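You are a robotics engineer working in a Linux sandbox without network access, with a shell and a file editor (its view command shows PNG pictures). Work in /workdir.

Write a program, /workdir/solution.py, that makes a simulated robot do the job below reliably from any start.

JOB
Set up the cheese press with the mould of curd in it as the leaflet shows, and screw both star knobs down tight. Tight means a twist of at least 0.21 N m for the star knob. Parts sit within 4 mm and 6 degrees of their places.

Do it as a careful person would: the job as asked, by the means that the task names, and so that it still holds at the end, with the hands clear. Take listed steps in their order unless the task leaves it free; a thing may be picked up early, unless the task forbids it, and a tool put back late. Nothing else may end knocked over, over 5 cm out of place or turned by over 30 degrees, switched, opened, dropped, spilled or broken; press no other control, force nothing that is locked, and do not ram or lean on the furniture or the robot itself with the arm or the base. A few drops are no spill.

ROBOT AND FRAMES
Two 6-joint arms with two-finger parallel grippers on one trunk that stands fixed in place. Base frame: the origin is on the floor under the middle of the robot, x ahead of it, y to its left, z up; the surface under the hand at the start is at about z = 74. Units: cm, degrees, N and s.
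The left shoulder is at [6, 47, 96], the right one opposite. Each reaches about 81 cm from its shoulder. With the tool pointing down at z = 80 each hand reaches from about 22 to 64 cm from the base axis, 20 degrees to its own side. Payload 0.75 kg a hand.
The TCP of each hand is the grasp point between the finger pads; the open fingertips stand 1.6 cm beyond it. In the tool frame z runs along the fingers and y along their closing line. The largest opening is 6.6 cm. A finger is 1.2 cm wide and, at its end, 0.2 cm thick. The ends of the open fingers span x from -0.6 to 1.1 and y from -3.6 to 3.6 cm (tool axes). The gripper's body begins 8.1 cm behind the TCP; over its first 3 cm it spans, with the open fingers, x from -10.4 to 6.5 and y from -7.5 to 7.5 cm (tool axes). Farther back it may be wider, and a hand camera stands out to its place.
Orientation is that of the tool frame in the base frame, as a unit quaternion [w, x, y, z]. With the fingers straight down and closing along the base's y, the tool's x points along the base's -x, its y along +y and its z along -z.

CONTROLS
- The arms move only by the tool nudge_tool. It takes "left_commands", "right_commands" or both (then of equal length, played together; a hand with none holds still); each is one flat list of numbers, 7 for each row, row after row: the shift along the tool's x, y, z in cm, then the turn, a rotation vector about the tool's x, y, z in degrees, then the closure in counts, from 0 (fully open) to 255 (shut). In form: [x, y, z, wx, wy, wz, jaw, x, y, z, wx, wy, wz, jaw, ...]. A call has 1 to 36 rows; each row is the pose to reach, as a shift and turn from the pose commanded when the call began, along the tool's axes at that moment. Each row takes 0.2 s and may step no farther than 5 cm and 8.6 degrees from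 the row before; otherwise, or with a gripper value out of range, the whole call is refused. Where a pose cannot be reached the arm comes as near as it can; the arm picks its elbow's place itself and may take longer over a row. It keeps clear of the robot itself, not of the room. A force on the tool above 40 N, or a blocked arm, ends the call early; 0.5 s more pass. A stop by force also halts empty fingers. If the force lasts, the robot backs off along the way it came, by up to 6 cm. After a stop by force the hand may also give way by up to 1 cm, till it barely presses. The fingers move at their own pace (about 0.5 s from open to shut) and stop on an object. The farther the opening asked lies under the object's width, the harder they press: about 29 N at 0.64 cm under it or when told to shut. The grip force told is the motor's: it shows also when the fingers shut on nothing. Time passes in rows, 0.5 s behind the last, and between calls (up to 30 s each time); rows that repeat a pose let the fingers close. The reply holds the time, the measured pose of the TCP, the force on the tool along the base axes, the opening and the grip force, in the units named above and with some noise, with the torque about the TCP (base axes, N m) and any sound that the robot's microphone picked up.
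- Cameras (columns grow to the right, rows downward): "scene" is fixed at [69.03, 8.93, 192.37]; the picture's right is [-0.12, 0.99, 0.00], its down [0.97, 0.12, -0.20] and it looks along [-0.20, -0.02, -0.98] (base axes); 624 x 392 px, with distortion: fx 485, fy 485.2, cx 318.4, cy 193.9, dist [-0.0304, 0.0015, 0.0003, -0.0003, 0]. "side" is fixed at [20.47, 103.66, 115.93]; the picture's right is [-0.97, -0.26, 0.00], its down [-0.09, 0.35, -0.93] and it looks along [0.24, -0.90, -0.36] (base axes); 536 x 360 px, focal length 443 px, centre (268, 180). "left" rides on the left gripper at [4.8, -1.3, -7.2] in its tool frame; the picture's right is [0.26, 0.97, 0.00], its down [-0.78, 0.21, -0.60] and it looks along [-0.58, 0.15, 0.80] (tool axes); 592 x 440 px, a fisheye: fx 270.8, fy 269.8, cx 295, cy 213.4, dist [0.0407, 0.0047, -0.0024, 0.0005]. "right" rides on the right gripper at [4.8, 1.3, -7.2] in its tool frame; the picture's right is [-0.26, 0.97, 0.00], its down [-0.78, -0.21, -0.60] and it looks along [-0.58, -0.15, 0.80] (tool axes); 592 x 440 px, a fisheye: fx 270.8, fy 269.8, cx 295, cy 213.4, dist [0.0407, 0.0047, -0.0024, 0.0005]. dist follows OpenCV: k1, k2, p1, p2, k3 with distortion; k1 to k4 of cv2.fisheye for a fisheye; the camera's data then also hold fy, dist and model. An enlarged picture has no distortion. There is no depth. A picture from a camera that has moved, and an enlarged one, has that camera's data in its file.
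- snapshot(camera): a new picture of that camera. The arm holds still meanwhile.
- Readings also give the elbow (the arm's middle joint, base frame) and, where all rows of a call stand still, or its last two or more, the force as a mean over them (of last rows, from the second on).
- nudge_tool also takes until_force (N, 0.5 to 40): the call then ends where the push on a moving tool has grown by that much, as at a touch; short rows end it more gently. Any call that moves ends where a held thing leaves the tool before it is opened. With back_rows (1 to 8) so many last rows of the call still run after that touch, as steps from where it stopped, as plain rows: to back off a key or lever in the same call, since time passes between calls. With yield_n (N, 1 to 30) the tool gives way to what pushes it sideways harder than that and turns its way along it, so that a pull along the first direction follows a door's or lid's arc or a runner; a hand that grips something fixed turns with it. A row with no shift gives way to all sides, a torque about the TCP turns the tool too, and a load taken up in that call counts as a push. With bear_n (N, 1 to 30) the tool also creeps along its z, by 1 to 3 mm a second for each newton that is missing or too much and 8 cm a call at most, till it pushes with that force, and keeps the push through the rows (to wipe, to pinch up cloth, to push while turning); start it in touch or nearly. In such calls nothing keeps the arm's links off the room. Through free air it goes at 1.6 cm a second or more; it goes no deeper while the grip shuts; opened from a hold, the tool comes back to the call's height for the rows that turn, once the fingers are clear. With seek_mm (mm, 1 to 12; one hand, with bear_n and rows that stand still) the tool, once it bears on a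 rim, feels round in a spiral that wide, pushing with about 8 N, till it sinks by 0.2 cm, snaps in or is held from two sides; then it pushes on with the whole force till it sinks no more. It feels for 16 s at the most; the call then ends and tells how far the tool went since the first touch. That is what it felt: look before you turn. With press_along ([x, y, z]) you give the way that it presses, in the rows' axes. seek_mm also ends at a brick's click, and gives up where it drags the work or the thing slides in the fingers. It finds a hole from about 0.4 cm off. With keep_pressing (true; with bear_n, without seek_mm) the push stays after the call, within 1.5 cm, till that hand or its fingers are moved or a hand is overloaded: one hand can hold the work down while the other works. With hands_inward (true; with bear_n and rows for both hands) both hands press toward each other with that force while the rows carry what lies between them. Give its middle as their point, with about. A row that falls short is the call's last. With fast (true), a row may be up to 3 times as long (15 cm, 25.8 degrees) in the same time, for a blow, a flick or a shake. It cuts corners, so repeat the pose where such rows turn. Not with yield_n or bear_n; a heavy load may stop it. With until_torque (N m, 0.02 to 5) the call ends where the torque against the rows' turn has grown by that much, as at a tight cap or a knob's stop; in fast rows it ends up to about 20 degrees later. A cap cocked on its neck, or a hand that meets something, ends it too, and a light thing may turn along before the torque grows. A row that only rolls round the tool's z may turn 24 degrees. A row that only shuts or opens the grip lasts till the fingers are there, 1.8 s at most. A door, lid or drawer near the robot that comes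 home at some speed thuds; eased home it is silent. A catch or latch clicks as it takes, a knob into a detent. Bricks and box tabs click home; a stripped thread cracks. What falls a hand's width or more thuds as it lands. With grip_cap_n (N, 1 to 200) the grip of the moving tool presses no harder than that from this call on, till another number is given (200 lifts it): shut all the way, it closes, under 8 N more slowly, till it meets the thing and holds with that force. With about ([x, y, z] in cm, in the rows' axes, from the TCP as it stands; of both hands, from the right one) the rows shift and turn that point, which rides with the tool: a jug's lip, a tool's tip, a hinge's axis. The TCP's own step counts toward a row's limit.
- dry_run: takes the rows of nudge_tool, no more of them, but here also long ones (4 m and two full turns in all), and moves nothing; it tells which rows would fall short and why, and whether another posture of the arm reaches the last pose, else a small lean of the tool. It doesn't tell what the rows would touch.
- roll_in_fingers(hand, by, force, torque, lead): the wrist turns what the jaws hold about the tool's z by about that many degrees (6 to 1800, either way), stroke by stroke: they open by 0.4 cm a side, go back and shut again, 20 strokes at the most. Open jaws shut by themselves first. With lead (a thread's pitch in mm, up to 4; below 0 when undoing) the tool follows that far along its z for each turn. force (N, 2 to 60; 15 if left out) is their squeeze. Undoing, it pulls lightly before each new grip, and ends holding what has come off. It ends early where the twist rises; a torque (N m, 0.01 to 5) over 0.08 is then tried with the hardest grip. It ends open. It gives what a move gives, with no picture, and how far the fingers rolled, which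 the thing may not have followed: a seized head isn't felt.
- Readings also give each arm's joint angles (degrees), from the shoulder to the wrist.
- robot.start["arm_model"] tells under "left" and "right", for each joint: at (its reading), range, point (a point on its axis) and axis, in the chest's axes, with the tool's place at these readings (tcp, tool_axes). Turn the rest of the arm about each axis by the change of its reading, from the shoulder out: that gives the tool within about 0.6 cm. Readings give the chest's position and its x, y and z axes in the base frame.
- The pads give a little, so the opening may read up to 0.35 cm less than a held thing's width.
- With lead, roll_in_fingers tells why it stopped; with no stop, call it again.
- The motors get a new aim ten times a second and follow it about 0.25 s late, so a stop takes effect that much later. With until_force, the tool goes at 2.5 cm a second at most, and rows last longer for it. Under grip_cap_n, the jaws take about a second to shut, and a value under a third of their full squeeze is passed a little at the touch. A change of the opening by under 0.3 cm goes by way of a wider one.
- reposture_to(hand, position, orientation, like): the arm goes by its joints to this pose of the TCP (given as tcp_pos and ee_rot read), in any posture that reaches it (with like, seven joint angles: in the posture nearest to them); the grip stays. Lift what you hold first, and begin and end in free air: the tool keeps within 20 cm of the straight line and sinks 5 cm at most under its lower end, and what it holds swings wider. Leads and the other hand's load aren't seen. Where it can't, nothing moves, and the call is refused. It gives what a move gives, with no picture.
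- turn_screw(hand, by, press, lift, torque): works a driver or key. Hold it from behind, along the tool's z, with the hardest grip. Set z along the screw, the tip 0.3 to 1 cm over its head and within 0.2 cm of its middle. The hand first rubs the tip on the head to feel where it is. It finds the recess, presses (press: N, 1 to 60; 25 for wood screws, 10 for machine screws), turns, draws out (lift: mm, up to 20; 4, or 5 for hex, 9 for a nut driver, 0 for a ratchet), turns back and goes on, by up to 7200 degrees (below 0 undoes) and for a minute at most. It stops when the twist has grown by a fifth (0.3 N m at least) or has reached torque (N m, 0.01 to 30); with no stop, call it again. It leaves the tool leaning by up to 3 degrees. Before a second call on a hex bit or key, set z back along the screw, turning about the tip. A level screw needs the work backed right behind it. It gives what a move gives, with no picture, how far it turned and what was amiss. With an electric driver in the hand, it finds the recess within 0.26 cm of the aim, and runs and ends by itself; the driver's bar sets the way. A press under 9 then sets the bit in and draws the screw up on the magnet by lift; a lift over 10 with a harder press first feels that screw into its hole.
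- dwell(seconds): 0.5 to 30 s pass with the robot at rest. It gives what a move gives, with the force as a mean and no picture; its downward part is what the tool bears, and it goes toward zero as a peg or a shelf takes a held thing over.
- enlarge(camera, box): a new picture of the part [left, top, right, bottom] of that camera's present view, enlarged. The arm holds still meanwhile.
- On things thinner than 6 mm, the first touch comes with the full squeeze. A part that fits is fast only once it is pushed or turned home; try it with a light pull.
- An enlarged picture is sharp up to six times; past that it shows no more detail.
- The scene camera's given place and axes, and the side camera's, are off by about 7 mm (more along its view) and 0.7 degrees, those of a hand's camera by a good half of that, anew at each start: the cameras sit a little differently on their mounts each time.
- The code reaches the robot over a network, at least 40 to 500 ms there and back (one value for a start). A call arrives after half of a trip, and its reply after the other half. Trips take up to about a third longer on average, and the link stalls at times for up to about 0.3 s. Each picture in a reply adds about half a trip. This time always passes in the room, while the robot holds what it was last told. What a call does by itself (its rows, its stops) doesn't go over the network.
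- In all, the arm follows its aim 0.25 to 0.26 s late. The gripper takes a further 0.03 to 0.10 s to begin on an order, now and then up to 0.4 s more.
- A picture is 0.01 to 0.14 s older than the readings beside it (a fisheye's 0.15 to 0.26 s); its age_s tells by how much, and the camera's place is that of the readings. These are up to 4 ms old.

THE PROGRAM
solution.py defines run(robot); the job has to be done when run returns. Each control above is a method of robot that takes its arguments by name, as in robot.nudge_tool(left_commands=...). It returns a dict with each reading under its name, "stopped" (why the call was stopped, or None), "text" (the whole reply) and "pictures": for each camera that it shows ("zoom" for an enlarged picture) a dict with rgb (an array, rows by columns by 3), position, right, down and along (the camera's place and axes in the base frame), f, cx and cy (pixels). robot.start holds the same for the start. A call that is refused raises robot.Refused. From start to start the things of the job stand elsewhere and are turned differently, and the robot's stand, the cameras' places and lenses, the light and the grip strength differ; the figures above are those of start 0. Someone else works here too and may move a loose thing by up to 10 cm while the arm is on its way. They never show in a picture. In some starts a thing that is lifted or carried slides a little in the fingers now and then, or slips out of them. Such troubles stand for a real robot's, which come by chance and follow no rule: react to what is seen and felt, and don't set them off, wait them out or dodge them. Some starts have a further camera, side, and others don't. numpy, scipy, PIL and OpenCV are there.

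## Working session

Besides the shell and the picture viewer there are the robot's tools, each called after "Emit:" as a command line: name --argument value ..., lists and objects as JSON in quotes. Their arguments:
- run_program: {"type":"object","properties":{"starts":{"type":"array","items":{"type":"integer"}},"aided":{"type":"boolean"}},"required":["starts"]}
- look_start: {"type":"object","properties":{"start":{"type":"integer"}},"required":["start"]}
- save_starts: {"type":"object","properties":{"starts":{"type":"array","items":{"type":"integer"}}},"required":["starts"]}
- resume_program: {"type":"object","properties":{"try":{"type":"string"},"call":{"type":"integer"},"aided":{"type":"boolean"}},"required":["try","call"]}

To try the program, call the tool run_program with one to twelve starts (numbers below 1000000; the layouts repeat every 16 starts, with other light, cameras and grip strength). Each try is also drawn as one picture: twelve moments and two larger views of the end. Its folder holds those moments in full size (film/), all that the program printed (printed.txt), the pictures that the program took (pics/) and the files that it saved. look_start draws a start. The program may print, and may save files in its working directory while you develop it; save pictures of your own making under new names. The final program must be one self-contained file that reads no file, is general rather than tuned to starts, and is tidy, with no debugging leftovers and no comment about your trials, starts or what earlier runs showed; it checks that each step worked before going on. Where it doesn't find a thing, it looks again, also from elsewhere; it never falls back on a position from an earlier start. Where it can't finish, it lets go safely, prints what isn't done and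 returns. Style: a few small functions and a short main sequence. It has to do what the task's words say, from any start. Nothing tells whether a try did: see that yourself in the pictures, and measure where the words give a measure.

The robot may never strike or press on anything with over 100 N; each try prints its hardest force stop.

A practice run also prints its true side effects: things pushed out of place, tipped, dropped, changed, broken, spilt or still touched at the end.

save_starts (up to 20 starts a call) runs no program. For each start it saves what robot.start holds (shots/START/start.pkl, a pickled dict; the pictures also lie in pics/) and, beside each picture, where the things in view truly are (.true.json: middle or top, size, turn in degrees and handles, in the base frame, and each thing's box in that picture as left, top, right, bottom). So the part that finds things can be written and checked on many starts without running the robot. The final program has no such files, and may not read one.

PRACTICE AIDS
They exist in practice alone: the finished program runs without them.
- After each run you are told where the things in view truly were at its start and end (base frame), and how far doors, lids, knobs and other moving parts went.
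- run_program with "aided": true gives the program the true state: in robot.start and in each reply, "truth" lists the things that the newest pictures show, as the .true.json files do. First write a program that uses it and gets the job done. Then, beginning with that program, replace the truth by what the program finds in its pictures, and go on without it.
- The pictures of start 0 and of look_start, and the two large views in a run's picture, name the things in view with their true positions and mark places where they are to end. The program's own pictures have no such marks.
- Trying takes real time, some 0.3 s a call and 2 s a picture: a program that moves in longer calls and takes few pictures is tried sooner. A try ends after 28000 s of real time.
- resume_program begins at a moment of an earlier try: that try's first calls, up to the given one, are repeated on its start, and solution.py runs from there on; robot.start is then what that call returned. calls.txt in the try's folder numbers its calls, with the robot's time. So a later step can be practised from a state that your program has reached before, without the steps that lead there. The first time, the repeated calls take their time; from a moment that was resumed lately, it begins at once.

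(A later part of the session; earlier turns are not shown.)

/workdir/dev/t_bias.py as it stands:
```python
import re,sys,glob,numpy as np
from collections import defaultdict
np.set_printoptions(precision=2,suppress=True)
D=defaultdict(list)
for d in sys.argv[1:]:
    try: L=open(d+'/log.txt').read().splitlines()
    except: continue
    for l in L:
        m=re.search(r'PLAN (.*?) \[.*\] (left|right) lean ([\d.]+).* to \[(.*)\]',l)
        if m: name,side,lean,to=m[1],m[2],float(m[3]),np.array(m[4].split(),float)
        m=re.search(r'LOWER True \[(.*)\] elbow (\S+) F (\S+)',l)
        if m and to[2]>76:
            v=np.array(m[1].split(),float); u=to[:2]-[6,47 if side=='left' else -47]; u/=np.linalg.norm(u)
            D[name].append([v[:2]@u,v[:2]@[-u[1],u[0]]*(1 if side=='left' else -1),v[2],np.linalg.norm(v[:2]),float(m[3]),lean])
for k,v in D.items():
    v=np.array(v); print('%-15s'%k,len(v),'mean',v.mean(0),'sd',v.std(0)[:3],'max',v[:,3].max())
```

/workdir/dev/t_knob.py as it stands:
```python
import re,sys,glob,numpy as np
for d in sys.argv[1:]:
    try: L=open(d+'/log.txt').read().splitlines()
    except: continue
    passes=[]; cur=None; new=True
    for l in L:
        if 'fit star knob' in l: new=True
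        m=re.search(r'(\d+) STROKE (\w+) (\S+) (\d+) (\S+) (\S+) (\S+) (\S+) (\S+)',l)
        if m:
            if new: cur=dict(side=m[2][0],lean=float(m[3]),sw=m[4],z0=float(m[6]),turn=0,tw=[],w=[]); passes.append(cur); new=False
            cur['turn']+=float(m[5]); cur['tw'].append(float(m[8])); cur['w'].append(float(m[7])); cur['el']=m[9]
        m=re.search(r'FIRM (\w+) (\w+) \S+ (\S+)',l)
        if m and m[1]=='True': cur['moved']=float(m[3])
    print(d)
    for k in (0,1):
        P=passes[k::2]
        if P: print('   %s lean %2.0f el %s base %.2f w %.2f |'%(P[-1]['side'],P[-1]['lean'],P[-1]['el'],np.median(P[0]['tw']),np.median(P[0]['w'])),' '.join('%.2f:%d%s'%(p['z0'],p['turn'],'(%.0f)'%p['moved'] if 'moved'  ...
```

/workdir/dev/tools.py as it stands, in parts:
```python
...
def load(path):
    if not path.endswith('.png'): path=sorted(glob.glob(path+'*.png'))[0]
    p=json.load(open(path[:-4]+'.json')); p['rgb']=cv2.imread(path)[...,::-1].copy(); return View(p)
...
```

Emit:
run_program --starts '[68,69,72,75,76,77,78,80,81,82,83,84]'

```text
start 68: the program ran to its end; ended at 1726 s after 999 calls; force stops 0; side effects: none; picture: runs/034_start68/film.png
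truly, at the start (base frame, cm): press base middle [40.9, -9.9, 85.2], turned 179.0 degrees; whey pan middle [46.2, 17.3, 75.2], turned 32.0 degrees; draining grid middle [62.4, 12.1, 76.1], turned -93.0 degrees; cheese mould middle [47.8, -25.7, 77.6], turned -9.0 degrees; follower middle [60.3, -58.3, 76.0], turned -31.0 degrees; pressing block middle [62.5, -1.9, 76.8], turned -76.0 degrees; cross bar middle [46.9, 35.4, 75.0], turned 29.0 degrees; spring middle [50.4, -44.5, 75.6], turned 32.0 degrees; brass washer middle [65.6, -34.5, 76.0], turned -91.0 degrees; spring middle [55.6, -24.2, 75.6], turned 51.0 degrees; brass washer middle [60.6, -34.4, 76.0], turned -91.0 degrees; star knob middle [38.5, -33.4, 75.1], turned -118.0 degrees; star knob middle [73.0, -49.3, 75.1], turned 42.0 degrees; peg board middle [63.1, -34.9, 75.2], turned 179.0 degrees
truly, at the end (base frame, cm): press base middle [40.9, -10.0, 85.2], turned 179.0 degrees; whey pan middle [40.9, -9.9, 78.3], turned -1.0 degrees; draining grid middle [40.8, -10.0, 79.5], turned 179.0 degrees; cheese mould middle [40.8, -10.0, 81.8], turned 7.0 degrees; follower middle [40.9, -10.1, 85.2], turned 27.0 degrees; pressing block middle [40.9, -10.1, 86.8], turned -32.0 degrees; cross bar middle [40.8, -10.0, 90.6], turned -1.0 degrees; spring middle [51.0, -10.2, 93.2], turned 81.0 degrees; brass washer middle [50.9, -10.2, 95.0], turned -70.0 degrees; spring middle [30.9, -9.9, 93.2], turned 63.0 degrees; brass washer middle [30.9, -9.9, 95.0], turned -58.0 degrees; star knob middle [30.9, -9.8, 96.4], turned 161.0 degrees; star knob middle [50.9, -10.1, 96.4], turned 101.0 degrees; folded green t-shirt middle [46.2, 75.5, 77.1], turned -89.0 degrees; folded green t-shirt middle [46.5, 75.9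, 75.0], turned -91.0 degrees
The press is set up and both star knobs are tight.

start 69: the program ran to its end; ended at 1562 s after 969 calls; force stops 0; side effects: none; picture: runs/034_start69/film.png
truly, at the start (base frame, cm): press base middle [44.1, -12.1, 85.2], turned 11.0 degrees; whey pan middle [44.2, 9.1, 75.2], turned 40.0 degrees; draining grid middle [61.5, 20.2, 76.1], turned -106.0 degrees; cheese mould middle [47.6, -28.5, 77.6], turned -90.0 degrees; follower middle [40.2, -39.4, 76.0], turned -27.0 degrees; pressing block middle [35.1, -28.6, 76.8], turned -28.0 degrees; cross bar middle [39.7, 30.3, 75.0], turned 137.0 degrees; spring middle [67.1, -24.6, 75.6], turned -26.0 degrees; brass washer middle [57.4, -42.0, 76.0], turned -80.0 degrees; spring middle [70.0, -43.4, 75.6], turned -3.0 degrees; brass washer middle [52.5, -42.9, 76.0], turned -80.0 degrees; star knob middle [30.6, -45.5, 75.1], turned 139.0 degrees; star knob middle [70.0, -49.2, 75.1], turned -158.0 degrees; peg board middle [55.0, -42.9, 75.2], turned -170.0 degrees
truly, at the end (base frame, cm): press base middle [44.2, -12.1, 85.2], turned 11.0 degrees; whey pan middle [44.2, -12.0, 78.3], turned 11.0 degrees; draining grid middle [44.2, -12.1, 79.5], turned -169.0 degrees; cheese mould middle [44.1, -12.0, 81.8], turned -62.0 degrees; follower middle [44.2, -11.9, 85.2], turned -4.0 degrees; pressing block middle [44.2, -11.9, 86.8], turned -18.0 degrees; cross bar middle [44.1, -12.0, 90.6], turned 10.0 degrees; spring middle [54.0, -10.2, 93.2], turned -11.0 degrees; brass washer middle [54.0, -10.1, 95.0], turned -58.0 degrees; spring middle [34.4, -13.9, 93.2], turned 36.0 degrees; brass washer middle [34.4, -13.8, 95.0], turned -48.0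 degrees; star knob middle [54.0, -10.2, 96.4], turned -29.0 degrees; star knob middle [34.3, -13.9, 96.4], turned -134.0 degrees; folded green t-shirt middle [46.2, 75.5, 77.1], turned -89.0 degrees; folded green t-shirt middle [46.5, 75.9, 75.0], turned -91.0 degrees
The press is set up and both star knobs are tight.

start 72: the program ran to its end; ended at 1623 s after 1011 calls; force stops 0; side effects: none; picture: runs/034_start72/film.png
truly, at the start (base frame, cm): press base middle [44.8, -3.4, 85.2], turned 89.0 degrees; whey pan middle [49.8, 20.5, 75.2], turned -113.0 degrees; draining grid middle [66.3, 15.1, 76.1], turned -99.0 degrees; cheese mould middle [51.6, -27.6, 77.6], turned -53.0 degrees; follower middle [41.7, -50.9, 76.0], turned 147.0 degrees; pressing block middle [67.9, -21.7, 76.8], turned 96.0 degrees; cross bar middle [63.6, 42.6, 75.0], turned 44.0 degrees; spring middle [60.7, -17.4, 75.6], turned 150.0 degrees; brass washer middle [67.3, -40.3, 76.0], turned -90.0 degrees; spring middle [60.4, -53.3, 75.6], turned -151.0 degrees; brass washer middle [62.3, -40.3, 76.0], turned -90.0 degrees; star knob middle [61.4, -22.9, 75.1], turned 179.0 degrees; star knob middle [41.9, -27.0, 75.1], turned 35.0 degrees; peg board middle [64.8, -40.8, 75.2], turned -180.0 degrees
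truly, at the end (base frame, cm): press base middle [44.8, -3.4, 85.2], turned 89.0 degrees; whey pan middle [44.7, -3.5, 78.3], turned -91.0 degrees; draining grid middle [44.6, -3.5, 79.5], turned -92.0 degrees; cheese mould middle [44.8, -3.5, 81.8], turned -21.0 degrees; follower middle [44.7, -3.6, 85.2], turned -156.0 degrees; pressing block middle [44.7, -3.6, 86.8], turned 140.0 degrees; cross bar middle [44.8, -3.5, 90.6], turned -91.0 degrees; spring middle [45.0, 6.5, 93.2], turned 163.0 degrees; brass washer middle [44.4, -13.4, 95.0], turned -46.0 degrees; spring middle [44.5, -13.4, 93.2], turned -105.0 degrees; brass washer middle [45.0, 6.6, 95.0], turned -94.0 degrees; star knob middle [45.0, 6.6, 96.4], turned 146.0 degrees; star knob middle [44.5, -13.4, 96.4], turned 20.0 degrees; folded green t-shirt middle [51.2, 80.5, 77.1], turned -89.0 degrees; folded green t-shirt middle [51.5, 80.9, 75.0], turned -91.0 degrees; gingerbread roof middle [42.2, -95.0, 75.4], turned -90.0 degrees
The press is set up and both star knobs are tight.

start 75: the program ran to its end; ended at 1584 s after 996 calls; force stops 0; side effects: none; picture: runs/034_start75/film.png
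truly, at the start (base frame, cm): press base middle [42.1, 7.7, 85.2], turned -21.0 degrees; whey pan middle [36.9, 35.6, 75.2], turned 29.0 degrees; draining grid middle [59.2, 34.9, 76.1], turned -82.0 degrees; cheese mould middle [29.6, -12.5, 77.6], turned 73.0 degrees; follower middle [28.3, -27.5, 76.0], turned -144.0 degrees; pressing block middle [66.7, -14.3, 76.8], turned -64.0 degrees; cross bar middle [48.0, 56.5, 75.0], turned -7.0 degrees; spring middle [70.1, -24.0, 75.6], turned -45.0 degrees; brass washer middle [56.5, -21.2, 76.0], turned -78.0 degrees; spring middle [40.5, -15.6, 75.6], turned 29.0 degrees; brass washer middle [51.6, -22.2, 76.0], turned -78.0 degrees; star knob middle [45.6, -8.5, 75.1], turned 107.0 degrees; star knob middle [44.8, -38.2, 75.1], turned 137.0 degrees; peg board middle [54.1, -22.2, 75.2], turned -168.0 degrees; leaflet middle [79.1, 14.9, 87.3], turned -95.0 degrees
truly, at the end (base frame, cm): press base middle [42.1, 7.8, 85.2], turned -21.0 degrees; whey pan middle [42.2, 7.8, 78.3], turned -21.0 degrees; draining grid middle [42.3, 7.8, 79.5], turned 159.0 degrees; cheese mould middle [42.2, 7.8, 81.8], turned 66.0 degrees; follower middle [42.1, 7.8, 85.2], turned -45.0 degrees; pressing block middle [42.2, 7.9, 86.8], turned -39.0 degrees; cross bar middle [42.2, 7.9, 90.6], turned -21.0 degrees; spring middle [51.5, 4.3, 93.2], turned -37.0 degrees; brass washer middle [32.9, 11.5, 95.1], turned -13.0 degrees; spring middle [32.9, 11.5, 93.2], turned -22.0 degrees; brass washer middle [51.5, 4.3, 95.0], turned -116.0 degrees; star knob middle [32.8, 11.4, 96.5], turned 146.0 degrees; star knob middle [51.5, 4.2, 96.4], turned 72.0 degrees; gingerbread ridge middle [41.7, -80.0, 77.1], turned -90.0 degrees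; gingerbread wall middle [46.1, -80.0, 78.3], turned -90.0 degrees; gingerbread roof middle [32.2, -80.0, 75.4], turned -90.0 degrees
Setback: the whey pan is not seen where it should be.
The press is set up and both star knobs are tight.

start 76: the program ran to its end; ended at 1773 s after 980 calls; force stops 0; side effects: none; picture: runs/034_start76/film.png
truly, at the start (base frame, cm): press base middle [41.4, -14.1, 85.2], turned 2.0 degrees; whey pan middle [33.9, 7.3, 75.2], turned -21.0 degrees; draining grid middle [55.2, 8.1, 76.1], turned -79.0 degrees; cheese mould middle [51.4, -32.6, 77.6], turned 85.0 degrees; follower middle [42.8, -47.1, 76.0], turned -89.0 degrees; pressing block middle [39.5, -58.4, 76.8], turned 41.0 degrees; cross bar middle [57.2, 28.8, 75.0], turned 3.0 degrees; spring middle [43.3, -30.0, 75.6], turned -41.0 degrees; brass washer middle [57.5, -48.2, 76.0], turned -98.0 degrees; spring middle [38.6, -38.7, 75.6], turned 134.0 degrees; brass washer middle [52.5, -47.5, 76.0], turned -98.0 degrees; star knob middle [70.2, -52.2, 75.1], turned -13.0 degrees; star knob middle [29.4, -30.9, 75.1], turned -66.0 degrees; peg board middle [54.9, -48.3, 75.2], turned 172.0 degrees
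truly, at the end (base frame, cm): press base middle [41.4, -14.1, 85.2], turned 2.0 degrees; whey pan middle [41.5, -14.0, 78.3], turned 2.0 degrees; draining grid middle [41.5, -14.0, 79.5], turned 2.0 degrees; cheese mould middle [41.4, -14.0, 81.8], turned 116.0 degrees; follower middle [41.4, -14.1, 85.2], turned -41.0 degrees; pressing block middle [41.4, -14.1, 86.8], turned 103.0 degrees; cross bar middle [41.3, -14.1, 90.6], turned 2.0 degrees; spring middle [51.3, -13.9, 93.2], turned -28.0 degrees; brass washer middle [31.5, -14.5, 95.0], turned -55.0 degrees; spring middle [31.4, -14.4, 93.2], turned 168.0 degrees; brass washer middle [51.4, -13.9, 95.0], turned -74.0 degrees; star knob middle [31.4, -14.4, 96.4], turned -33.0 degrees; star knob middle [51.4, -13.8, 96.4], turned 157.0 degrees; folded green t-shirt middle [41.2, 70.5, 77.1], turned -89.0 degrees; folded green t-shirt middle [41.5, 70.9, 75.0], turned -91.0 degrees
The press is set up and both star knobs are tight.

start 77: the program ran to its end; ended at 1547 s after 987 calls; force stops 0; side effects: none; picture: runs/034_start77/film.png
truly, at the start (base frame, cm): press base middle [47.7, -8.2, 85.2], turned 14.0 degrees; whey pan middle [47.3, 18.6, 75.2], turned -85.0 degrees; draining grid middle [65.8, 15.2, 76.1], turned -83.0 degrees; cheese mould middle [45.5, -29.2, 77.6], turned 177.0 degrees; follower middle [78.6, -40.1, 76.0], turned 175.0 degrees; pressing block middle [32.2, -39.3, 76.8], turned 68.0 degrees; cross bar middle [63.8, 34.3, 75.0], turned -23.0 degrees; spring middle [54.3, -61.7, 75.6], turned -127.0 degrees; brass washer middle [60.0, -44.6, 76.0], turned -91.0 degrees; spring middle [47.9, -45.7, 75.6], turned 53.0 degrees; brass washer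 middle [55.0, -44.5, 76.0], turned -91.0 degrees; star knob middle [60.9, -32.2, 75.1], turned -161.0 degrees; star knob middle [59.5, -23.2, 75.1], turned -3.0 degrees; peg board middle [57.5, -45.1, 75.2], turned 179.0 degrees
truly, at the end (base frame, cm): press base middle [47.8, -8.1, 85.2], turned 13.0 degrees; whey pan middle [47.8, -8.0, 78.3], turned 13.0 degrees; draining grid middle [47.7, -8.1, 79.5], turned -167.0 degrees; cheese mould middle [47.7, -8.2, 81.8], turned -169.0 degrees; follower middle [47.7, -8.2, 85.2], turned -83.0 degrees; pressing block middle [47.8, -8.1, 86.8], turned 97.0 degrees; cross bar middle [47.8, -8.2, 90.6], turned -167.0 degrees; spring middle [38.0, -10.6, 93.2], turned -76.0 degrees; brass washer middle [38.1, -10.5, 95.0], turned -50.0 degrees; spring middle [57.4, -5.8, 93.2], turned 5.0 degrees; brass washer middle [57.5, -5.9, 95.0], turned -124.0 degrees; star knob middle [38.0, -10.5, 96.4], turned 158.0 degrees; star knob middle [57.5, -5.8, 96.4], turned -58.0 degrees; folded green t-shirt middle [46.2, 75.5, 77.1], turned -89.0 degrees; folded green t-shirt middle [46.5, 76.0, 75.0], turned -91.0 degrees; gingerbread roof middle [37.2, -100.0, 75.4], turned -90.0 degrees
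Setback: the cross bar is not seen where it should be.
The press is set up and both star knobs are tight.

start 78: the program ran to its end; ended at 2186 s after 1142 calls; force stops 0; side effects: none; picture: runs/034_start78/film.png
truly, at the start (base frame, cm): press base middle [53.6, 5.3, 85.2], turned -86.0 degrees; whey pan middle [34.8, 19.2, 75.2], turned -71.0 degrees; draining grid middle [52.0, 29.8, 76.1], turned -91.0 degrees; cheese mould middle [32.7, -1.7, 77.6], turned 137.0 degrees; follower middle [29.8, -19.4, 76.0], turned 131.0 degrees; pressing block middle [56.4, -13.0, 76.8], turned 82.0 degrees; cross bar middle [60.9, 44.5, 75.0], turned 10.0 degrees; spring middle [47.0, -23.5, 75.6], turned -114.0 degrees; brass washer middle [57.7, -26.1, 76.0], turned -93.0 degrees; spring middle [64.6, -31.5, 75.6], turned -4.0 degrees; brass washer middle [52.7, -25.8, 76.0], turned -93.0 degrees; star knob middle [72.0, -20.3, 75.1], turned -130.0 degrees; star knob middle [47.6, -45.9, 75.1], turned -139.0 degrees; peg board middle [55.1, -26.5, 75.2], turned 177.0 degrees
truly, at the end (base frame, cm): press base middle [53.6, 5.3, 85.2], turned -86.0 degrees; whey pan middle [53.6, 5.3, 78.3], turned -86.0 degrees; draining grid middle [53.5, 5.4, 79.5], turned -86.0 degrees; cheese mould middle [53.5, 5.3, 81.8], turned 156.0 degrees; follower middle [53.4, 5.3, 85.2], turned -135.0 degrees; pressing block middle [53.4, 5.4, 86.8], turned 100.0 degrees; cross bar middle [53.6, 5.4, 90.6], turned -86.0 degrees; spring middle [52.8, 15.3, 93.2], turned -51.0 degrees; brass washer middle [54.3, -4.6, 95.0], turned -55.0 degrees; spring middle [54.3, -4.6, 93.2], turned 10.0 degrees; brass washer middle [52.8, 15.3, 95.0], turned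 -39.0 degrees; star knob middle [52.9, 15.3, 96.4], turned -170.0 degrees; star knob middle [54.4, -4.6, 96.4], turned -1.0 degrees; gingerbread ridge middle [41.7, -85.0, 77.1], turned -90.0 degrees; gingerbread wall middle [46.1, -85.0, 78.3], turned -90.0 degrees; gingerbread roof middle [32.2, -85.0, 75.4], turned -90.0 degrees
The press is set up and both star knobs are tight.

start 80: the program ran to its end; ended at 1958 s after 1080 calls; force stops 0; side effects: none; picture: runs/034_start80/film.png
truly, at the start (base frame, cm): press base middle [51.7, 9.1, 85.2], turned -95.0 degrees; whey pan middle [39.0, 34.9, 75.2], turned 7.0 degrees; draining grid middle [59.7, 36.3, 76.1], turned -81.0 degrees; cheese mould middle [73.1, -33.5, 77.6], turned -21.0 degrees; follower middle [37.7, -28.2, 76.0], turned -100.0 degrees; pressing block middle [29.5, -9.1, 76.8], turned -40.0 degrees; cross bar middle [42.2, 50.5, 75.0], turned -16.0 degrees; spring middle [39.3, -4.4, 75.6], turned -119.0 degrees; brass washer middle [58.1, -16.8, 76.0], turned -97.0 degrees; spring middle [66.0, 11.5, 75.6], turned -151.0 degrees; brass washer middle [53.1, -16.2, 76.0], turned -97.0 degrees; star knob middle [67.9, -21.1, 75.1], turned 33.0 degrees; star knob middle [37.5, -14.4, 75.1], turned 32.0 degrees; peg board middle [55.6, -17.0, 75.2], turned 173.0 degrees
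truly, at the end (base frame, cm): press base middle [51.7, 9.1, 85.2], turned -95.0 degrees; whey pan middle [51.6, 9.2, 78.3], turned -95.0 degrees; draining grid middle [51.7, 9.1, 79.5], turned -95.0 degrees; cheese mould middle [51.6, 9.1, 81.8], turned 60.0 degrees; follower middle [51.7, 9.1, 85.2], turned -44.0 degrees; pressing block middle [51.7, 9.1, 86.8], turned -16.0 degrees; cross bar middle [51.8, 9.2, 90.6], turned 85.0 degrees; spring middle [50.8, -0.8, 93.2], turned -174.0 degrees; brass washer middle [50.9, -0.8, 95.0], turned -58.0 degrees; spring middle [52.6, 19.0, 93.2], turned 172.0 degrees; brass washer middle [52.5, 19.1, 95.0], turned -34.0 degrees; star knob middle [50.9, -0.8, 96.4], turned 21.0 degrees; star knob middle [52.5, 19.1, 96.4], turned 46.0 degrees; gingerbread roof middle [37.2, -80.0, 75.4], turned -90.0 degrees; gingerbread ridge middle [46.7, -80.0, 77.1], turned -90.0 degrees; gingerbread wall middle [51.1, -80.0, 78.3], turned -90.0 degrees
Setback: the follower is not seen where it should be.
The press is set up and both star knobs are tight.

start 81: the program ran to its end; ended at 2011 s after 1088 calls; force stops 0; side effects: none; picture: runs/034_start81/film.png
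truly, at the start (base frame, cm): press base middle [43.9, -6.5, 85.2], turned 5.0 degrees; whey pan middle [42.1, 17.7, 75.2], turned -119.0 degrees; draining grid middle [64.2, 22.2, 76.1], turned -108.0 degrees; cheese mould middle [31.7, -25.2, 77.6], turned 98.0 degrees; follower middle [20.7, -32.2, 76.0], turned -22.0 degrees; pressing block middle [66.9, -40.4, 76.8], turned -114.0 degrees; cross bar middle [46.2, 39.2, 75.0], turned -17.0 degrees; spring middle [56.2, -49.5, 75.6], turned -106.0 degrees; brass washer middle [58.5, -35.4, 76.0], turned -90.0 degrees; spring middle [34.2, -33.9, 75.6], turned -118.0 degrees; brass washer middle [53.5, -35.4, 76.0], turned -90.0 degrees; star knob middle [44.8, -42.5, 75.1], turned 121.0 degrees; star knob middle [59.1, -39.9, 75.9], turned 89.0 degrees; peg board middle [56.0, -35.9, 75.2], turned 180.0 degrees; leaflet middle [76.8, -9.4, 87.3], turned -96.0 degrees
truly, at the end (base frame, cm): press base middle [43.9, -6.5, 85.2], turned 5.0 degrees; whey pan middle [43.8, -6.4, 78.3], turned -175.0 degrees; draining grid middle [43.6, -6.4, 79.5], turned -175.0 degrees; cheese mould middle [43.6, -6.5, 81.8], turned 105.0 degrees; follower middle [43.6, -6.4, 85.2], turned -59.0 degrees; pressing block middle [43.7, -6.4, 86.8], turned -64.0 degrees; cross bar middle [44.0, -6.4, 90.5], turned 5.0 degrees; spring middle [33.9, -7.2, 93.2], turned -57.0 degrees; brass washer middle [53.8, -5.5, 94.9], turned -39.0 degrees; spring middle [53.8, -5.5, 93.1], turned -22.0 degrees; brass washer middle [33.9, -7.3, 95.1], turned -57.0 degrees; star knob middle [33.9, -7.4, 96.5], turned -158.0 degrees; star knob middle [53.8, -5.6, 96.3], turned 146.0 degrees; folded green t-shirt middle [41.2, 80.5, 77.1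], turned -89.0 degrees; folded green t-shirt middle [41.5, 80.9, 75.0], turned -91.0 degrees; gingerbread ridge middle [41.7, -95.0, 77.1], turned -90.0 degrees
The press is set up and both star knobs are tight.

start 82: the program ran to its end; ended at 2073 s after 1054 calls; force stops 0; side effects: none; picture: runs/034_start82/film.png
truly, at the start (base frame, cm): press base middle [53.3, -9.3, 85.2], turned -88.0 degrees; whey pan middle [33.1, 15.2, 75.2], turned -100.0 degrees; draining grid middle [56.8, 20.6, 76.1], turned -81.0 degrees; cheese mould middle [35.0, -26.4, 77.6], turned 94.0 degrees; follower middle [42.4, -51.9, 76.0], turned -106.0 degrees; pressing block middle [33.2, -12.7, 76.8], turned -58.0 degrees; cross bar middle [60.7, 35.8, 75.0], turned 166.0 degrees; spring middle [72.5, -40.7, 75.6], turned 22.0 degrees; brass washer middle [64.9, -43.7, 76.0], turned -90.0 degrees; spring middle [24.6, -34.1, 75.6], turned -12.0 degrees; brass washer middle [59.9, -43.7, 76.0], turned -90.0 degrees; star knob middle [46.2, -26.8, 75.1], turned -151.0 degrees; star knob middle [60.7, -32.1, 75.1], turned -152.0 degrees
truly, at the end (base frame, cm): press base middle [53.2, -9.3, 85.2], turned -89.0 degrees; whey pan middle [53.2, -9.3, 78.3], turned -89.0 degrees; draining grid middle [53.1, -9.3, 79.5], turned -89.0 degrees; cheese mould middle [53.3, -9.2, 81.8], turned 96.0 degrees; follower middle [53.2, -9.3, 85.2], turned -43.0 degrees; pressing block middle [53.2, -9.2, 86.8], turned -71.0 degrees; cross bar middle [53.2, -9.4, 90.6], turned 91.0 degrees; spring middle [53.6, -19.2, 93.2], turned 51.0 degrees; brass washer middle [53.0, 0.7, 95.1], turned -18.0 degrees; spring middle [53.1, 0.7, 93.2], turned 125.0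 degrees; brass washer middle [53.5, -19.3, 95.0], turned -73.0 degrees; star knob middle [53.0, 0.7, 96.4], turned 152.0 degrees; star knob middle [53.5, -19.3, 96.4], turned 111.0 degrees; folded green t-shirt middle [46.2, 75.5, 77.1], turned -89.0 degrees; folded green t-shirt middle [46.5, 75.9, 75.0], turned -91.0 degrees
Setback: the follower is not seen where it should be.
The press is set up and both star knobs are tight.

start 83: the program ran to its end; ended at 1626 s after 907 calls; force stops 0; side effects: none; picture: runs/034_start83/film.png
truly, at the start (base frame, cm): press base middle [41.0, -11.6, 85.2], turned -168.0 degrees; whey pan middle [38.4, 17.1, 75.2], turned 75.0 degrees; draining grid middle [69.1, 17.0, 76.1], turned -68.0 degrees; cheese mould middle [42.7, -28.7, 77.6], turned -177.0 degrees; follower middle [31.3, -31.2, 76.0], turned 88.0 degrees; pressing block middle [62.4, -56.8, 76.8], turned 2.0 degrees; cross bar middle [51.9, 31.0, 75.0], turned -3.0 degrees; spring middle [60.8, -4.6, 75.6], turned -53.0 degrees; brass washer middle [62.0, -42.0, 76.0], turned -90.0 degrees; spring middle [47.1, -51.4, 75.6], turned 90.0 degrees; brass washer middle [57.0, -42.0, 76.0], turned -90.0 degrees; star knob middle [65.6, -20.5, 75.1], turned -115.0 degrees; star knob middle [58.3, -29.5, 75.1], turned -176.0 degrees; peg board middle [59.5, -42.5, 75.2], turned 180.0 degrees
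truly, at the end (base frame, cm): press base middle [41.0, -11.6, 85.2], turned -168.0 degrees; whey pan middle [41.1, -11.6, 78.3], turned -168.0 degrees; draining grid middle [41.1, -11.6, 79.6], turned -168.0 degrees; cheese mould middle [41.1, -11.6, 81.9], turned -150.0 degrees; follower middle [41.1, -11.7, 85.2], turned 100.0 degrees; pressing block middle [41.1, -11.6, 86.8], turned 58.0 degrees; cross bar middle [40.9, -11.6, 90.6], turned 12.0 degrees; spring middle [50.6, -9.6, 93.3], turned -147.0 degrees; brass washer middle [31.2, -13.8, 95.0], turned -56.0 degrees; spring middle [31.1, -13.8, 93.1], turned 153.0 degrees; star knob middle [50.8, -9.6, 96.6], turned -52.0 degrees; star knob middle [31.2, -13.7, 96.3], turned -43.0 degrees; folded green t-shirt middle [46.2, 75.5, 77.1], turned -89.0 degrees; folded green t-shirt middle [46.5, 75.9, 75.0], turned -91.0 degrees
The press is set up and both star knobs are tight.

start 84: the program ran to its end; ended at 1438 s after 880 calls; force stops 0; side effects: none; picture: runs/034_start84/film.png
truly, at the start (base frame, cm): press base middle [40.9, -9.9, 85.2], turned 179.0 degrees; whey pan middle [46.2, 17.3, 75.2], turned 32.0 degrees; draining grid middle [62.4, 12.1, 76.1], turned -93.0 degrees; cheese mould middle [47.8, -25.7, 77.6], turned -9.0 degrees; follower middle [60.3, -58.3, 76.0], turned -31.0 degrees; pressing block middle [62.5, -1.9, 76.8], turned -76.0 degrees; cross bar middle [46.9, 35.4, 75.0], turned 29.0 degrees; spring middle [50.4, -44.5, 75.6], turned 32.0 degrees; brass washer middle [65.6, -34.5, 76.0], turned -91.0 degrees; spring middle [55.6, -24.2, 75.6], turned 51.0 degrees; brass washer middle [60.6, -34.4, 76.0], turned -91.0 degrees; star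 knob middle [38.5, -33.4, 75.1], turned -118.0 degrees; star knob middle [73.0, -49.3, 75.1], turned 42.0 degrees; peg board middle [63.1, -34.9, 75.2], turned 179.0 degrees
truly, at the end (base frame, cm): press base middle [40.9, -9.9, 85.2], turned 180.0 degrees; whey pan middle [40.9, -10.0, 78.3], turned 0.0 degrees; draining grid middle [41.0, -10.1, 79.6], turned -180.0 degrees; cheese mould middle [41.0, -10.2, 81.9], turned 5.0 degrees; follower middle [41.0, -10.3, 85.2], turned 27.0 degrees; pressing block middle [41.0, -10.4, 86.8], turned -30.0 degrees; cross bar middle [40.8, -9.9, 90.6], turned 0.0 degrees; spring middle [50.8, -10.0, 93.3], turned 82.0 degrees; brass washer middle [50.8, -10.0, 95.2], turned -60.0 degrees; spring middle [30.8, -9.9, 93.1], turned 82.0 degrees; brass washer middle [30.8, -9.9, 95.0], turned -49.0 degrees; star knob middle [30.9, -9.9, 96.4], turned 70.0 degrees; star knob middle [50.9, -10.0, 96.6], turned 149.0 degrees; folded green t-shirt middle [46.2, 75.5, 77.1], turned -89.0 degrees; folded green t-shirt middle [46.5, 75.9, 75.0], turned -91.0 degrees
The press is set up and both star knobs are tight.
```

```bash
cd /workdir && python3 - <<'EOF'
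import pickle
LOG,F=pickle.load(open('runs/033_start70/log.pkl','rb'))
T=[r['truth'] for _,_,r in LOG if 'truth' in r]
for t in T[-1]: print(t)
print([k for k in LOG[-1][2]])
EOF
python3 dev/t_knob.py runs/034_*; python3 dev/t_bias.py runs/034_*; grep -h CENTRED runs/034_start8[14]/log.txt
```

```text
{'name': 'press base', 'centre': [41.7, -7.6, 85.2], 'size': [26.0, 16.0, 22.5], 'yaw': -18.0, 'tilt': 0, 'foot_top_z': [74.0, 96.5]}
{'name': 'whey pan', 'centre': [41.6, -7.5, 78.3], 'size': [14.0, 11.0, 2.4], 'yaw': 163.0, 'tilt': 0, 'foot_top_z': [77.1, 79.5]}
{'name': 'draining grid', 'centre': [41.8, -7.6, 79.6], 'size': [13.1, 10.1, 4.2], 'yaw': 163.0, 'tilt': 0, 'foot_top_z': [77.5, 81.7]}
{'name': 'cheese mould', 'centre': [41.8, -7.6, 81.9], 'size': [8.2, 8.2, 7.2], 'yaw': -29.0, 'tilt': 0, 'foot_top_z': [78.2, 85.5]}
{'name': 'follower', 'centre': [41.8, -7.5, 85.2], 'size': [7.2, 7.2, 4.0], 'yaw': -52.0, 'tilt': 0, 'foot_top_z': [83.2, 87.3]}
{'name': 'pressing block', 'centre': [41.9, -7.5, 86.8], 'size': [4.8, 4.8, 5.6], 'yaw': -97.0, 'tilt': 1, 'foot_top_z': [84.0, 89.7]}
{'name': 'cross bar', 'centre': [41.8, -7.5, 90.6], 'size': [24.0, 4.0, 2.0], 'yaw': -17.0, 'tilt': 1, 'foot_top_z': [89.5, 91.8]}
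{'name': 'spring', 'centre': [51.3, -10.6, 93.4], 'size': [1.6, 1.6, 3.2], 'yaw': -178.0, 'tilt': 1, 'foot_top_z': [91.7, 95.0]}
{'name': 'brass washer', 'centre': [51.3, -10.7, 95.2], 'size': [2.8, 2.8, 0.5], 'yaw': -58.0, 'tilt': 0, 'foot_top_z': [94.9, 95.5]}
{'name': 'star knob', 'centre': [51.2, -10.6, 96.6], 'size': [3.3, 3.3, 2.3], 'yaw': -19.0, 'tilt': 0, 'foot_top_z': [95.4, 97.8]}
{'name': 'star knob', 'centre': [32.2, -4.5, 96.4], 'size': [3.3, 3.3, 2.3], 'yaw': -144.0, 'tilt': 0, 'foot_top_z': [95.2, 97.5]}
{'name': 'leaflet', 'centre': [77.5, -1.3, 87.3], 'size': [42.0, 19.3, 26.5], 'yaw': -97.0, 'tilt': 0, 'foot_top_z': [74.0, 100.5]}
{'name': 'folded green t-shirt', 'centre': [41.2, 75.5, 77.1], 'size': [18.9, 22.9, 2.1], 'yaw': -89.0, 'tilt': 0, 'foot_top_z': [75.8, 78.3]}
{'name': 'folded green t-shirt', 'centre': [41.5, 75.9, 75.0], 'size': [18.9, 22.9, 2.1], 'yaw': -91.0, 'tilt': 0, 'foot_top_z': [73.8, 76.2]}
{'name': 'peg board', 'centre': [54.1, -45.3, 75.2], 'size': [11.0, 16.0, 2.4], 'yaw': -180.0, 'tilt': 0, 'foot_top_z': [74.0, 76.4]}
['stopped', 'text', 'taken', 'truth', 'wall', 'pictures']
runs/034_start68
   r lean  0 el 80.5 base 0.07 w 3.17 | 22.15:1648 21.58:358 21.46:246(-11) 21.39:17(0) 21.41:18(0) | sum 2290
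   r lean 25 el 54.1 base 0.08 w 3.15 | 22.10:1587 21.52:349 21.38:186(-17) 21.34:17(0) 21.33:17(0) | sum 2159
runs/034_start69
   r lean 35 el 69.1 base 0.12 w 3.14 | 22.10:1629 21.50:347 21.44:237(-2) 21.34:18(0) 21.33:9(0) | sum 2243
   r lean  0 el 81.5 base 0.06 w 3.15 | 22.17:1630 21.62:349 21.50:167(-17) 21.43:8(0) 21.49:8(0) | sum 2164
runs/034_start72
   l lean 15 el 55.6 base 0.07 w 3.08 | 22.03:1618 21.48:347 21.35:217(-21) 21.32:8(-0) 21.34:8(-0) | sum 2201
   r lean  0 el 55.4 base 0.06 w 3.15 | 22.06:1662 21.49:358 21.32:126(3) 21.32:7(0) 21.41:7(0) | sum 2162
runs/034_start75
   l lean 35 el 63.8 base 0.11 w 3.12 | 22.18:1628 21.55:347 21.41:255(-3) 21.31:9(-0) | sum 2241
   l lean  0 el 81.6 base 0.06 w 3.15 | 22.18:1673 21.63:307 21.48:116(-6) 21.52:8(0) | sum 2106
runs/034_start76
   r lean  0 el 88.9 base 0.06 w 3.15 | 22.12:1635 21.58:358 21.48:245(-2) 21.41:8(0) 21.39:8(-0) | sum 2257
   r lean 20 el 58.7 base 0.07 w 3.09 | 22.10:1634 21.47:347 21.35:167(-16) 21.36:8(-0) 21.37:7(-0) | sum 2166
runs/034_start77
   r lean  0 el 64.1 base 0.04 w 3.13 | 22.19:1678 21.56:349 21.44:176(-11) 21.35:8(0) 21.40:8(-0) | sum 2221
   r lean 50 el 66.6 base 0.13 w 3.13 | 22.05:1618 21.55:341 21.35:169(-16) 21.33:9(-0) 21.31:9(0) | sum 2148
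runs/034_start78
   l lean 20 el 66.6 base 0.08 w 3.13 | 22.14:1621 21.58:349 21.47:255(-0) 21.35:8(-0) 21.39:18(-0) | sum 2253
   r lean 45 el 61.8 base 0.09 w 3.12 | 22.09:1608 21.62:348 21.55:169(-16) 21.54:18(0) 21.58:19(-0) | sum 2163
runs/034_start80
   r lean 45 el 69.4 base 0.11 w 3.14 | 22.02:1611 21.53:349 21.35:208(24) 21.36:19(-0) 21.34:9(-0) | sum 2198
   l lean 10 el 56.7 base 0.08 w 3.14 | 22.06:1659 21.50:317 21.39:167(-16) 21.33:17(-0) 21.31:8(0) | sum 2170
runs/034_start81
   r lean 40 el 70.9 base 0.08 w 3.16 | 22.08:1611 21.52:349 21.42:359 21.29:248(15) 21.16:19(0) 21.24:19(0) 21.22:18(-0) | sum 2625
   r lean  0 el 68.3 base 0.08 w 3.17 | 22.20:1671 21.62:47(29) 21.59:18(1) 21.64:147(4) 21.62:467(30) 21.48:18(-0) 21.47:18(-0) | sum 2388
runs/034_start82
   r lean 20 el 67.9 base 0.08 w 3.16 | 22.12:1622 21.56:351 21.40:288(-27) 21.34:18(0) 21.33:18(0) | sum 2298
   l lean 50 el 59.5 base 0.12 w 3.09 | 22.01:1592 21.48:338 21.31:178(-17) 21.31:19(-0) 21.26:18(0) | sum 2148
runs/034_start83
   r lean 25 el 60.5 base 0.08 w 3.08 | 22.09:1616 21.60:87(12) 21.56:18(2) 21.50:27(3) 21.51:28(2) | sum 1779
   r lean  0 el 87.8 base 0.03 w 3.15 | 22.23:1661 21.65:478 21.47:265(8) 21.39:17(-0) 21.39:17(-0) | sum 2441
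runs/034_start84
   r lean 25 el 66.2 base 0.07 w 3.14 | 22.11:1590 21.57:100(-21) 21.59:18(4) 21.52:16(2) 21.52:8(1) | sum 1733
   r lean  0 el 80.0 base 0.06 w 3.15 | 22.22:1649 21.62:479 21.45:197(15) 21.38:17(-0) 21.39:17(0) | sum 2360
whey pan        12 mean [-0.01  0.05 -0.02  0.12  7.89  7.92] sd [0.09 0.07 0.13] max 0.21213203435596423
draining grid   12 mean [ 0.09  0.04  0.12  0.13  5.12 39.17] sd [0.06 0.08 0.13] max 0.24
mould           12 mean [ 0.03 -0.02 -0.01  0.1   6.87  2.08] sd [0.08 0.06 0.05] max 0.2024845673131659
follower        12 mean [ 0.1  -0.01  0.11  0.11 10.46 12.92] sd [0.03 0.05 0.02] max 0.16278820596099705
pressing block  12 mean [ 0.1  -0.01  0.02  0.13  6.75 22.08] sd [0.07 0.07 0.08] max 0.25612496949731395
cross bar       12 mean [ 0.08  0.01  0.03  0.1  11.02  7.92] sd [0.05 0.06 0.09] max 0.161245154965971
spring          24 mean [ 0.03  0.02 -0.09  0.11  4.88 22.29] sd [0.09 0.1  0.17] max 0.3397057550292606
washer          25 mean [ 0.    0.   -0.05  0.07  1.32 19.4 ] sd [0.04 0.06 0.13] max 0.12369316876852982
star knob       25 mean [-0.    0.01  0.1   0.08  6.06 25.  ] sd [0.05 0.07 0.11] max 0.23021728866442676
 96 CENTRED [-0.09 -0.04  0.11] F [6.0, -8.9, 7.1]
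139 CENTRED [ 0.03 -0.05 -0.01] F [5.6, 5.6, 10.8]
177 CENTRED [-0.05  0.01  0.14] F [-13.0, -7.3, 3.4]
212 CENTRED [ 0.06  0.01 -0.11] F [-2.0, -2.3, 2.6]
 98 CENTRED [ 0.12 -0.02  0.09] F [5.3, -6.7, 3.2]
129 CENTRED [0.03 0.06 0.12] F [7.7, 4.7, 9.5]
169 CENTRED [-0.03  0.05  0.08] F [1.5, 2.3, 9.1]
212 CENTRED [-0.06 -0.11 -0.  ] F [-0.2, -0.9, 5.4]
```

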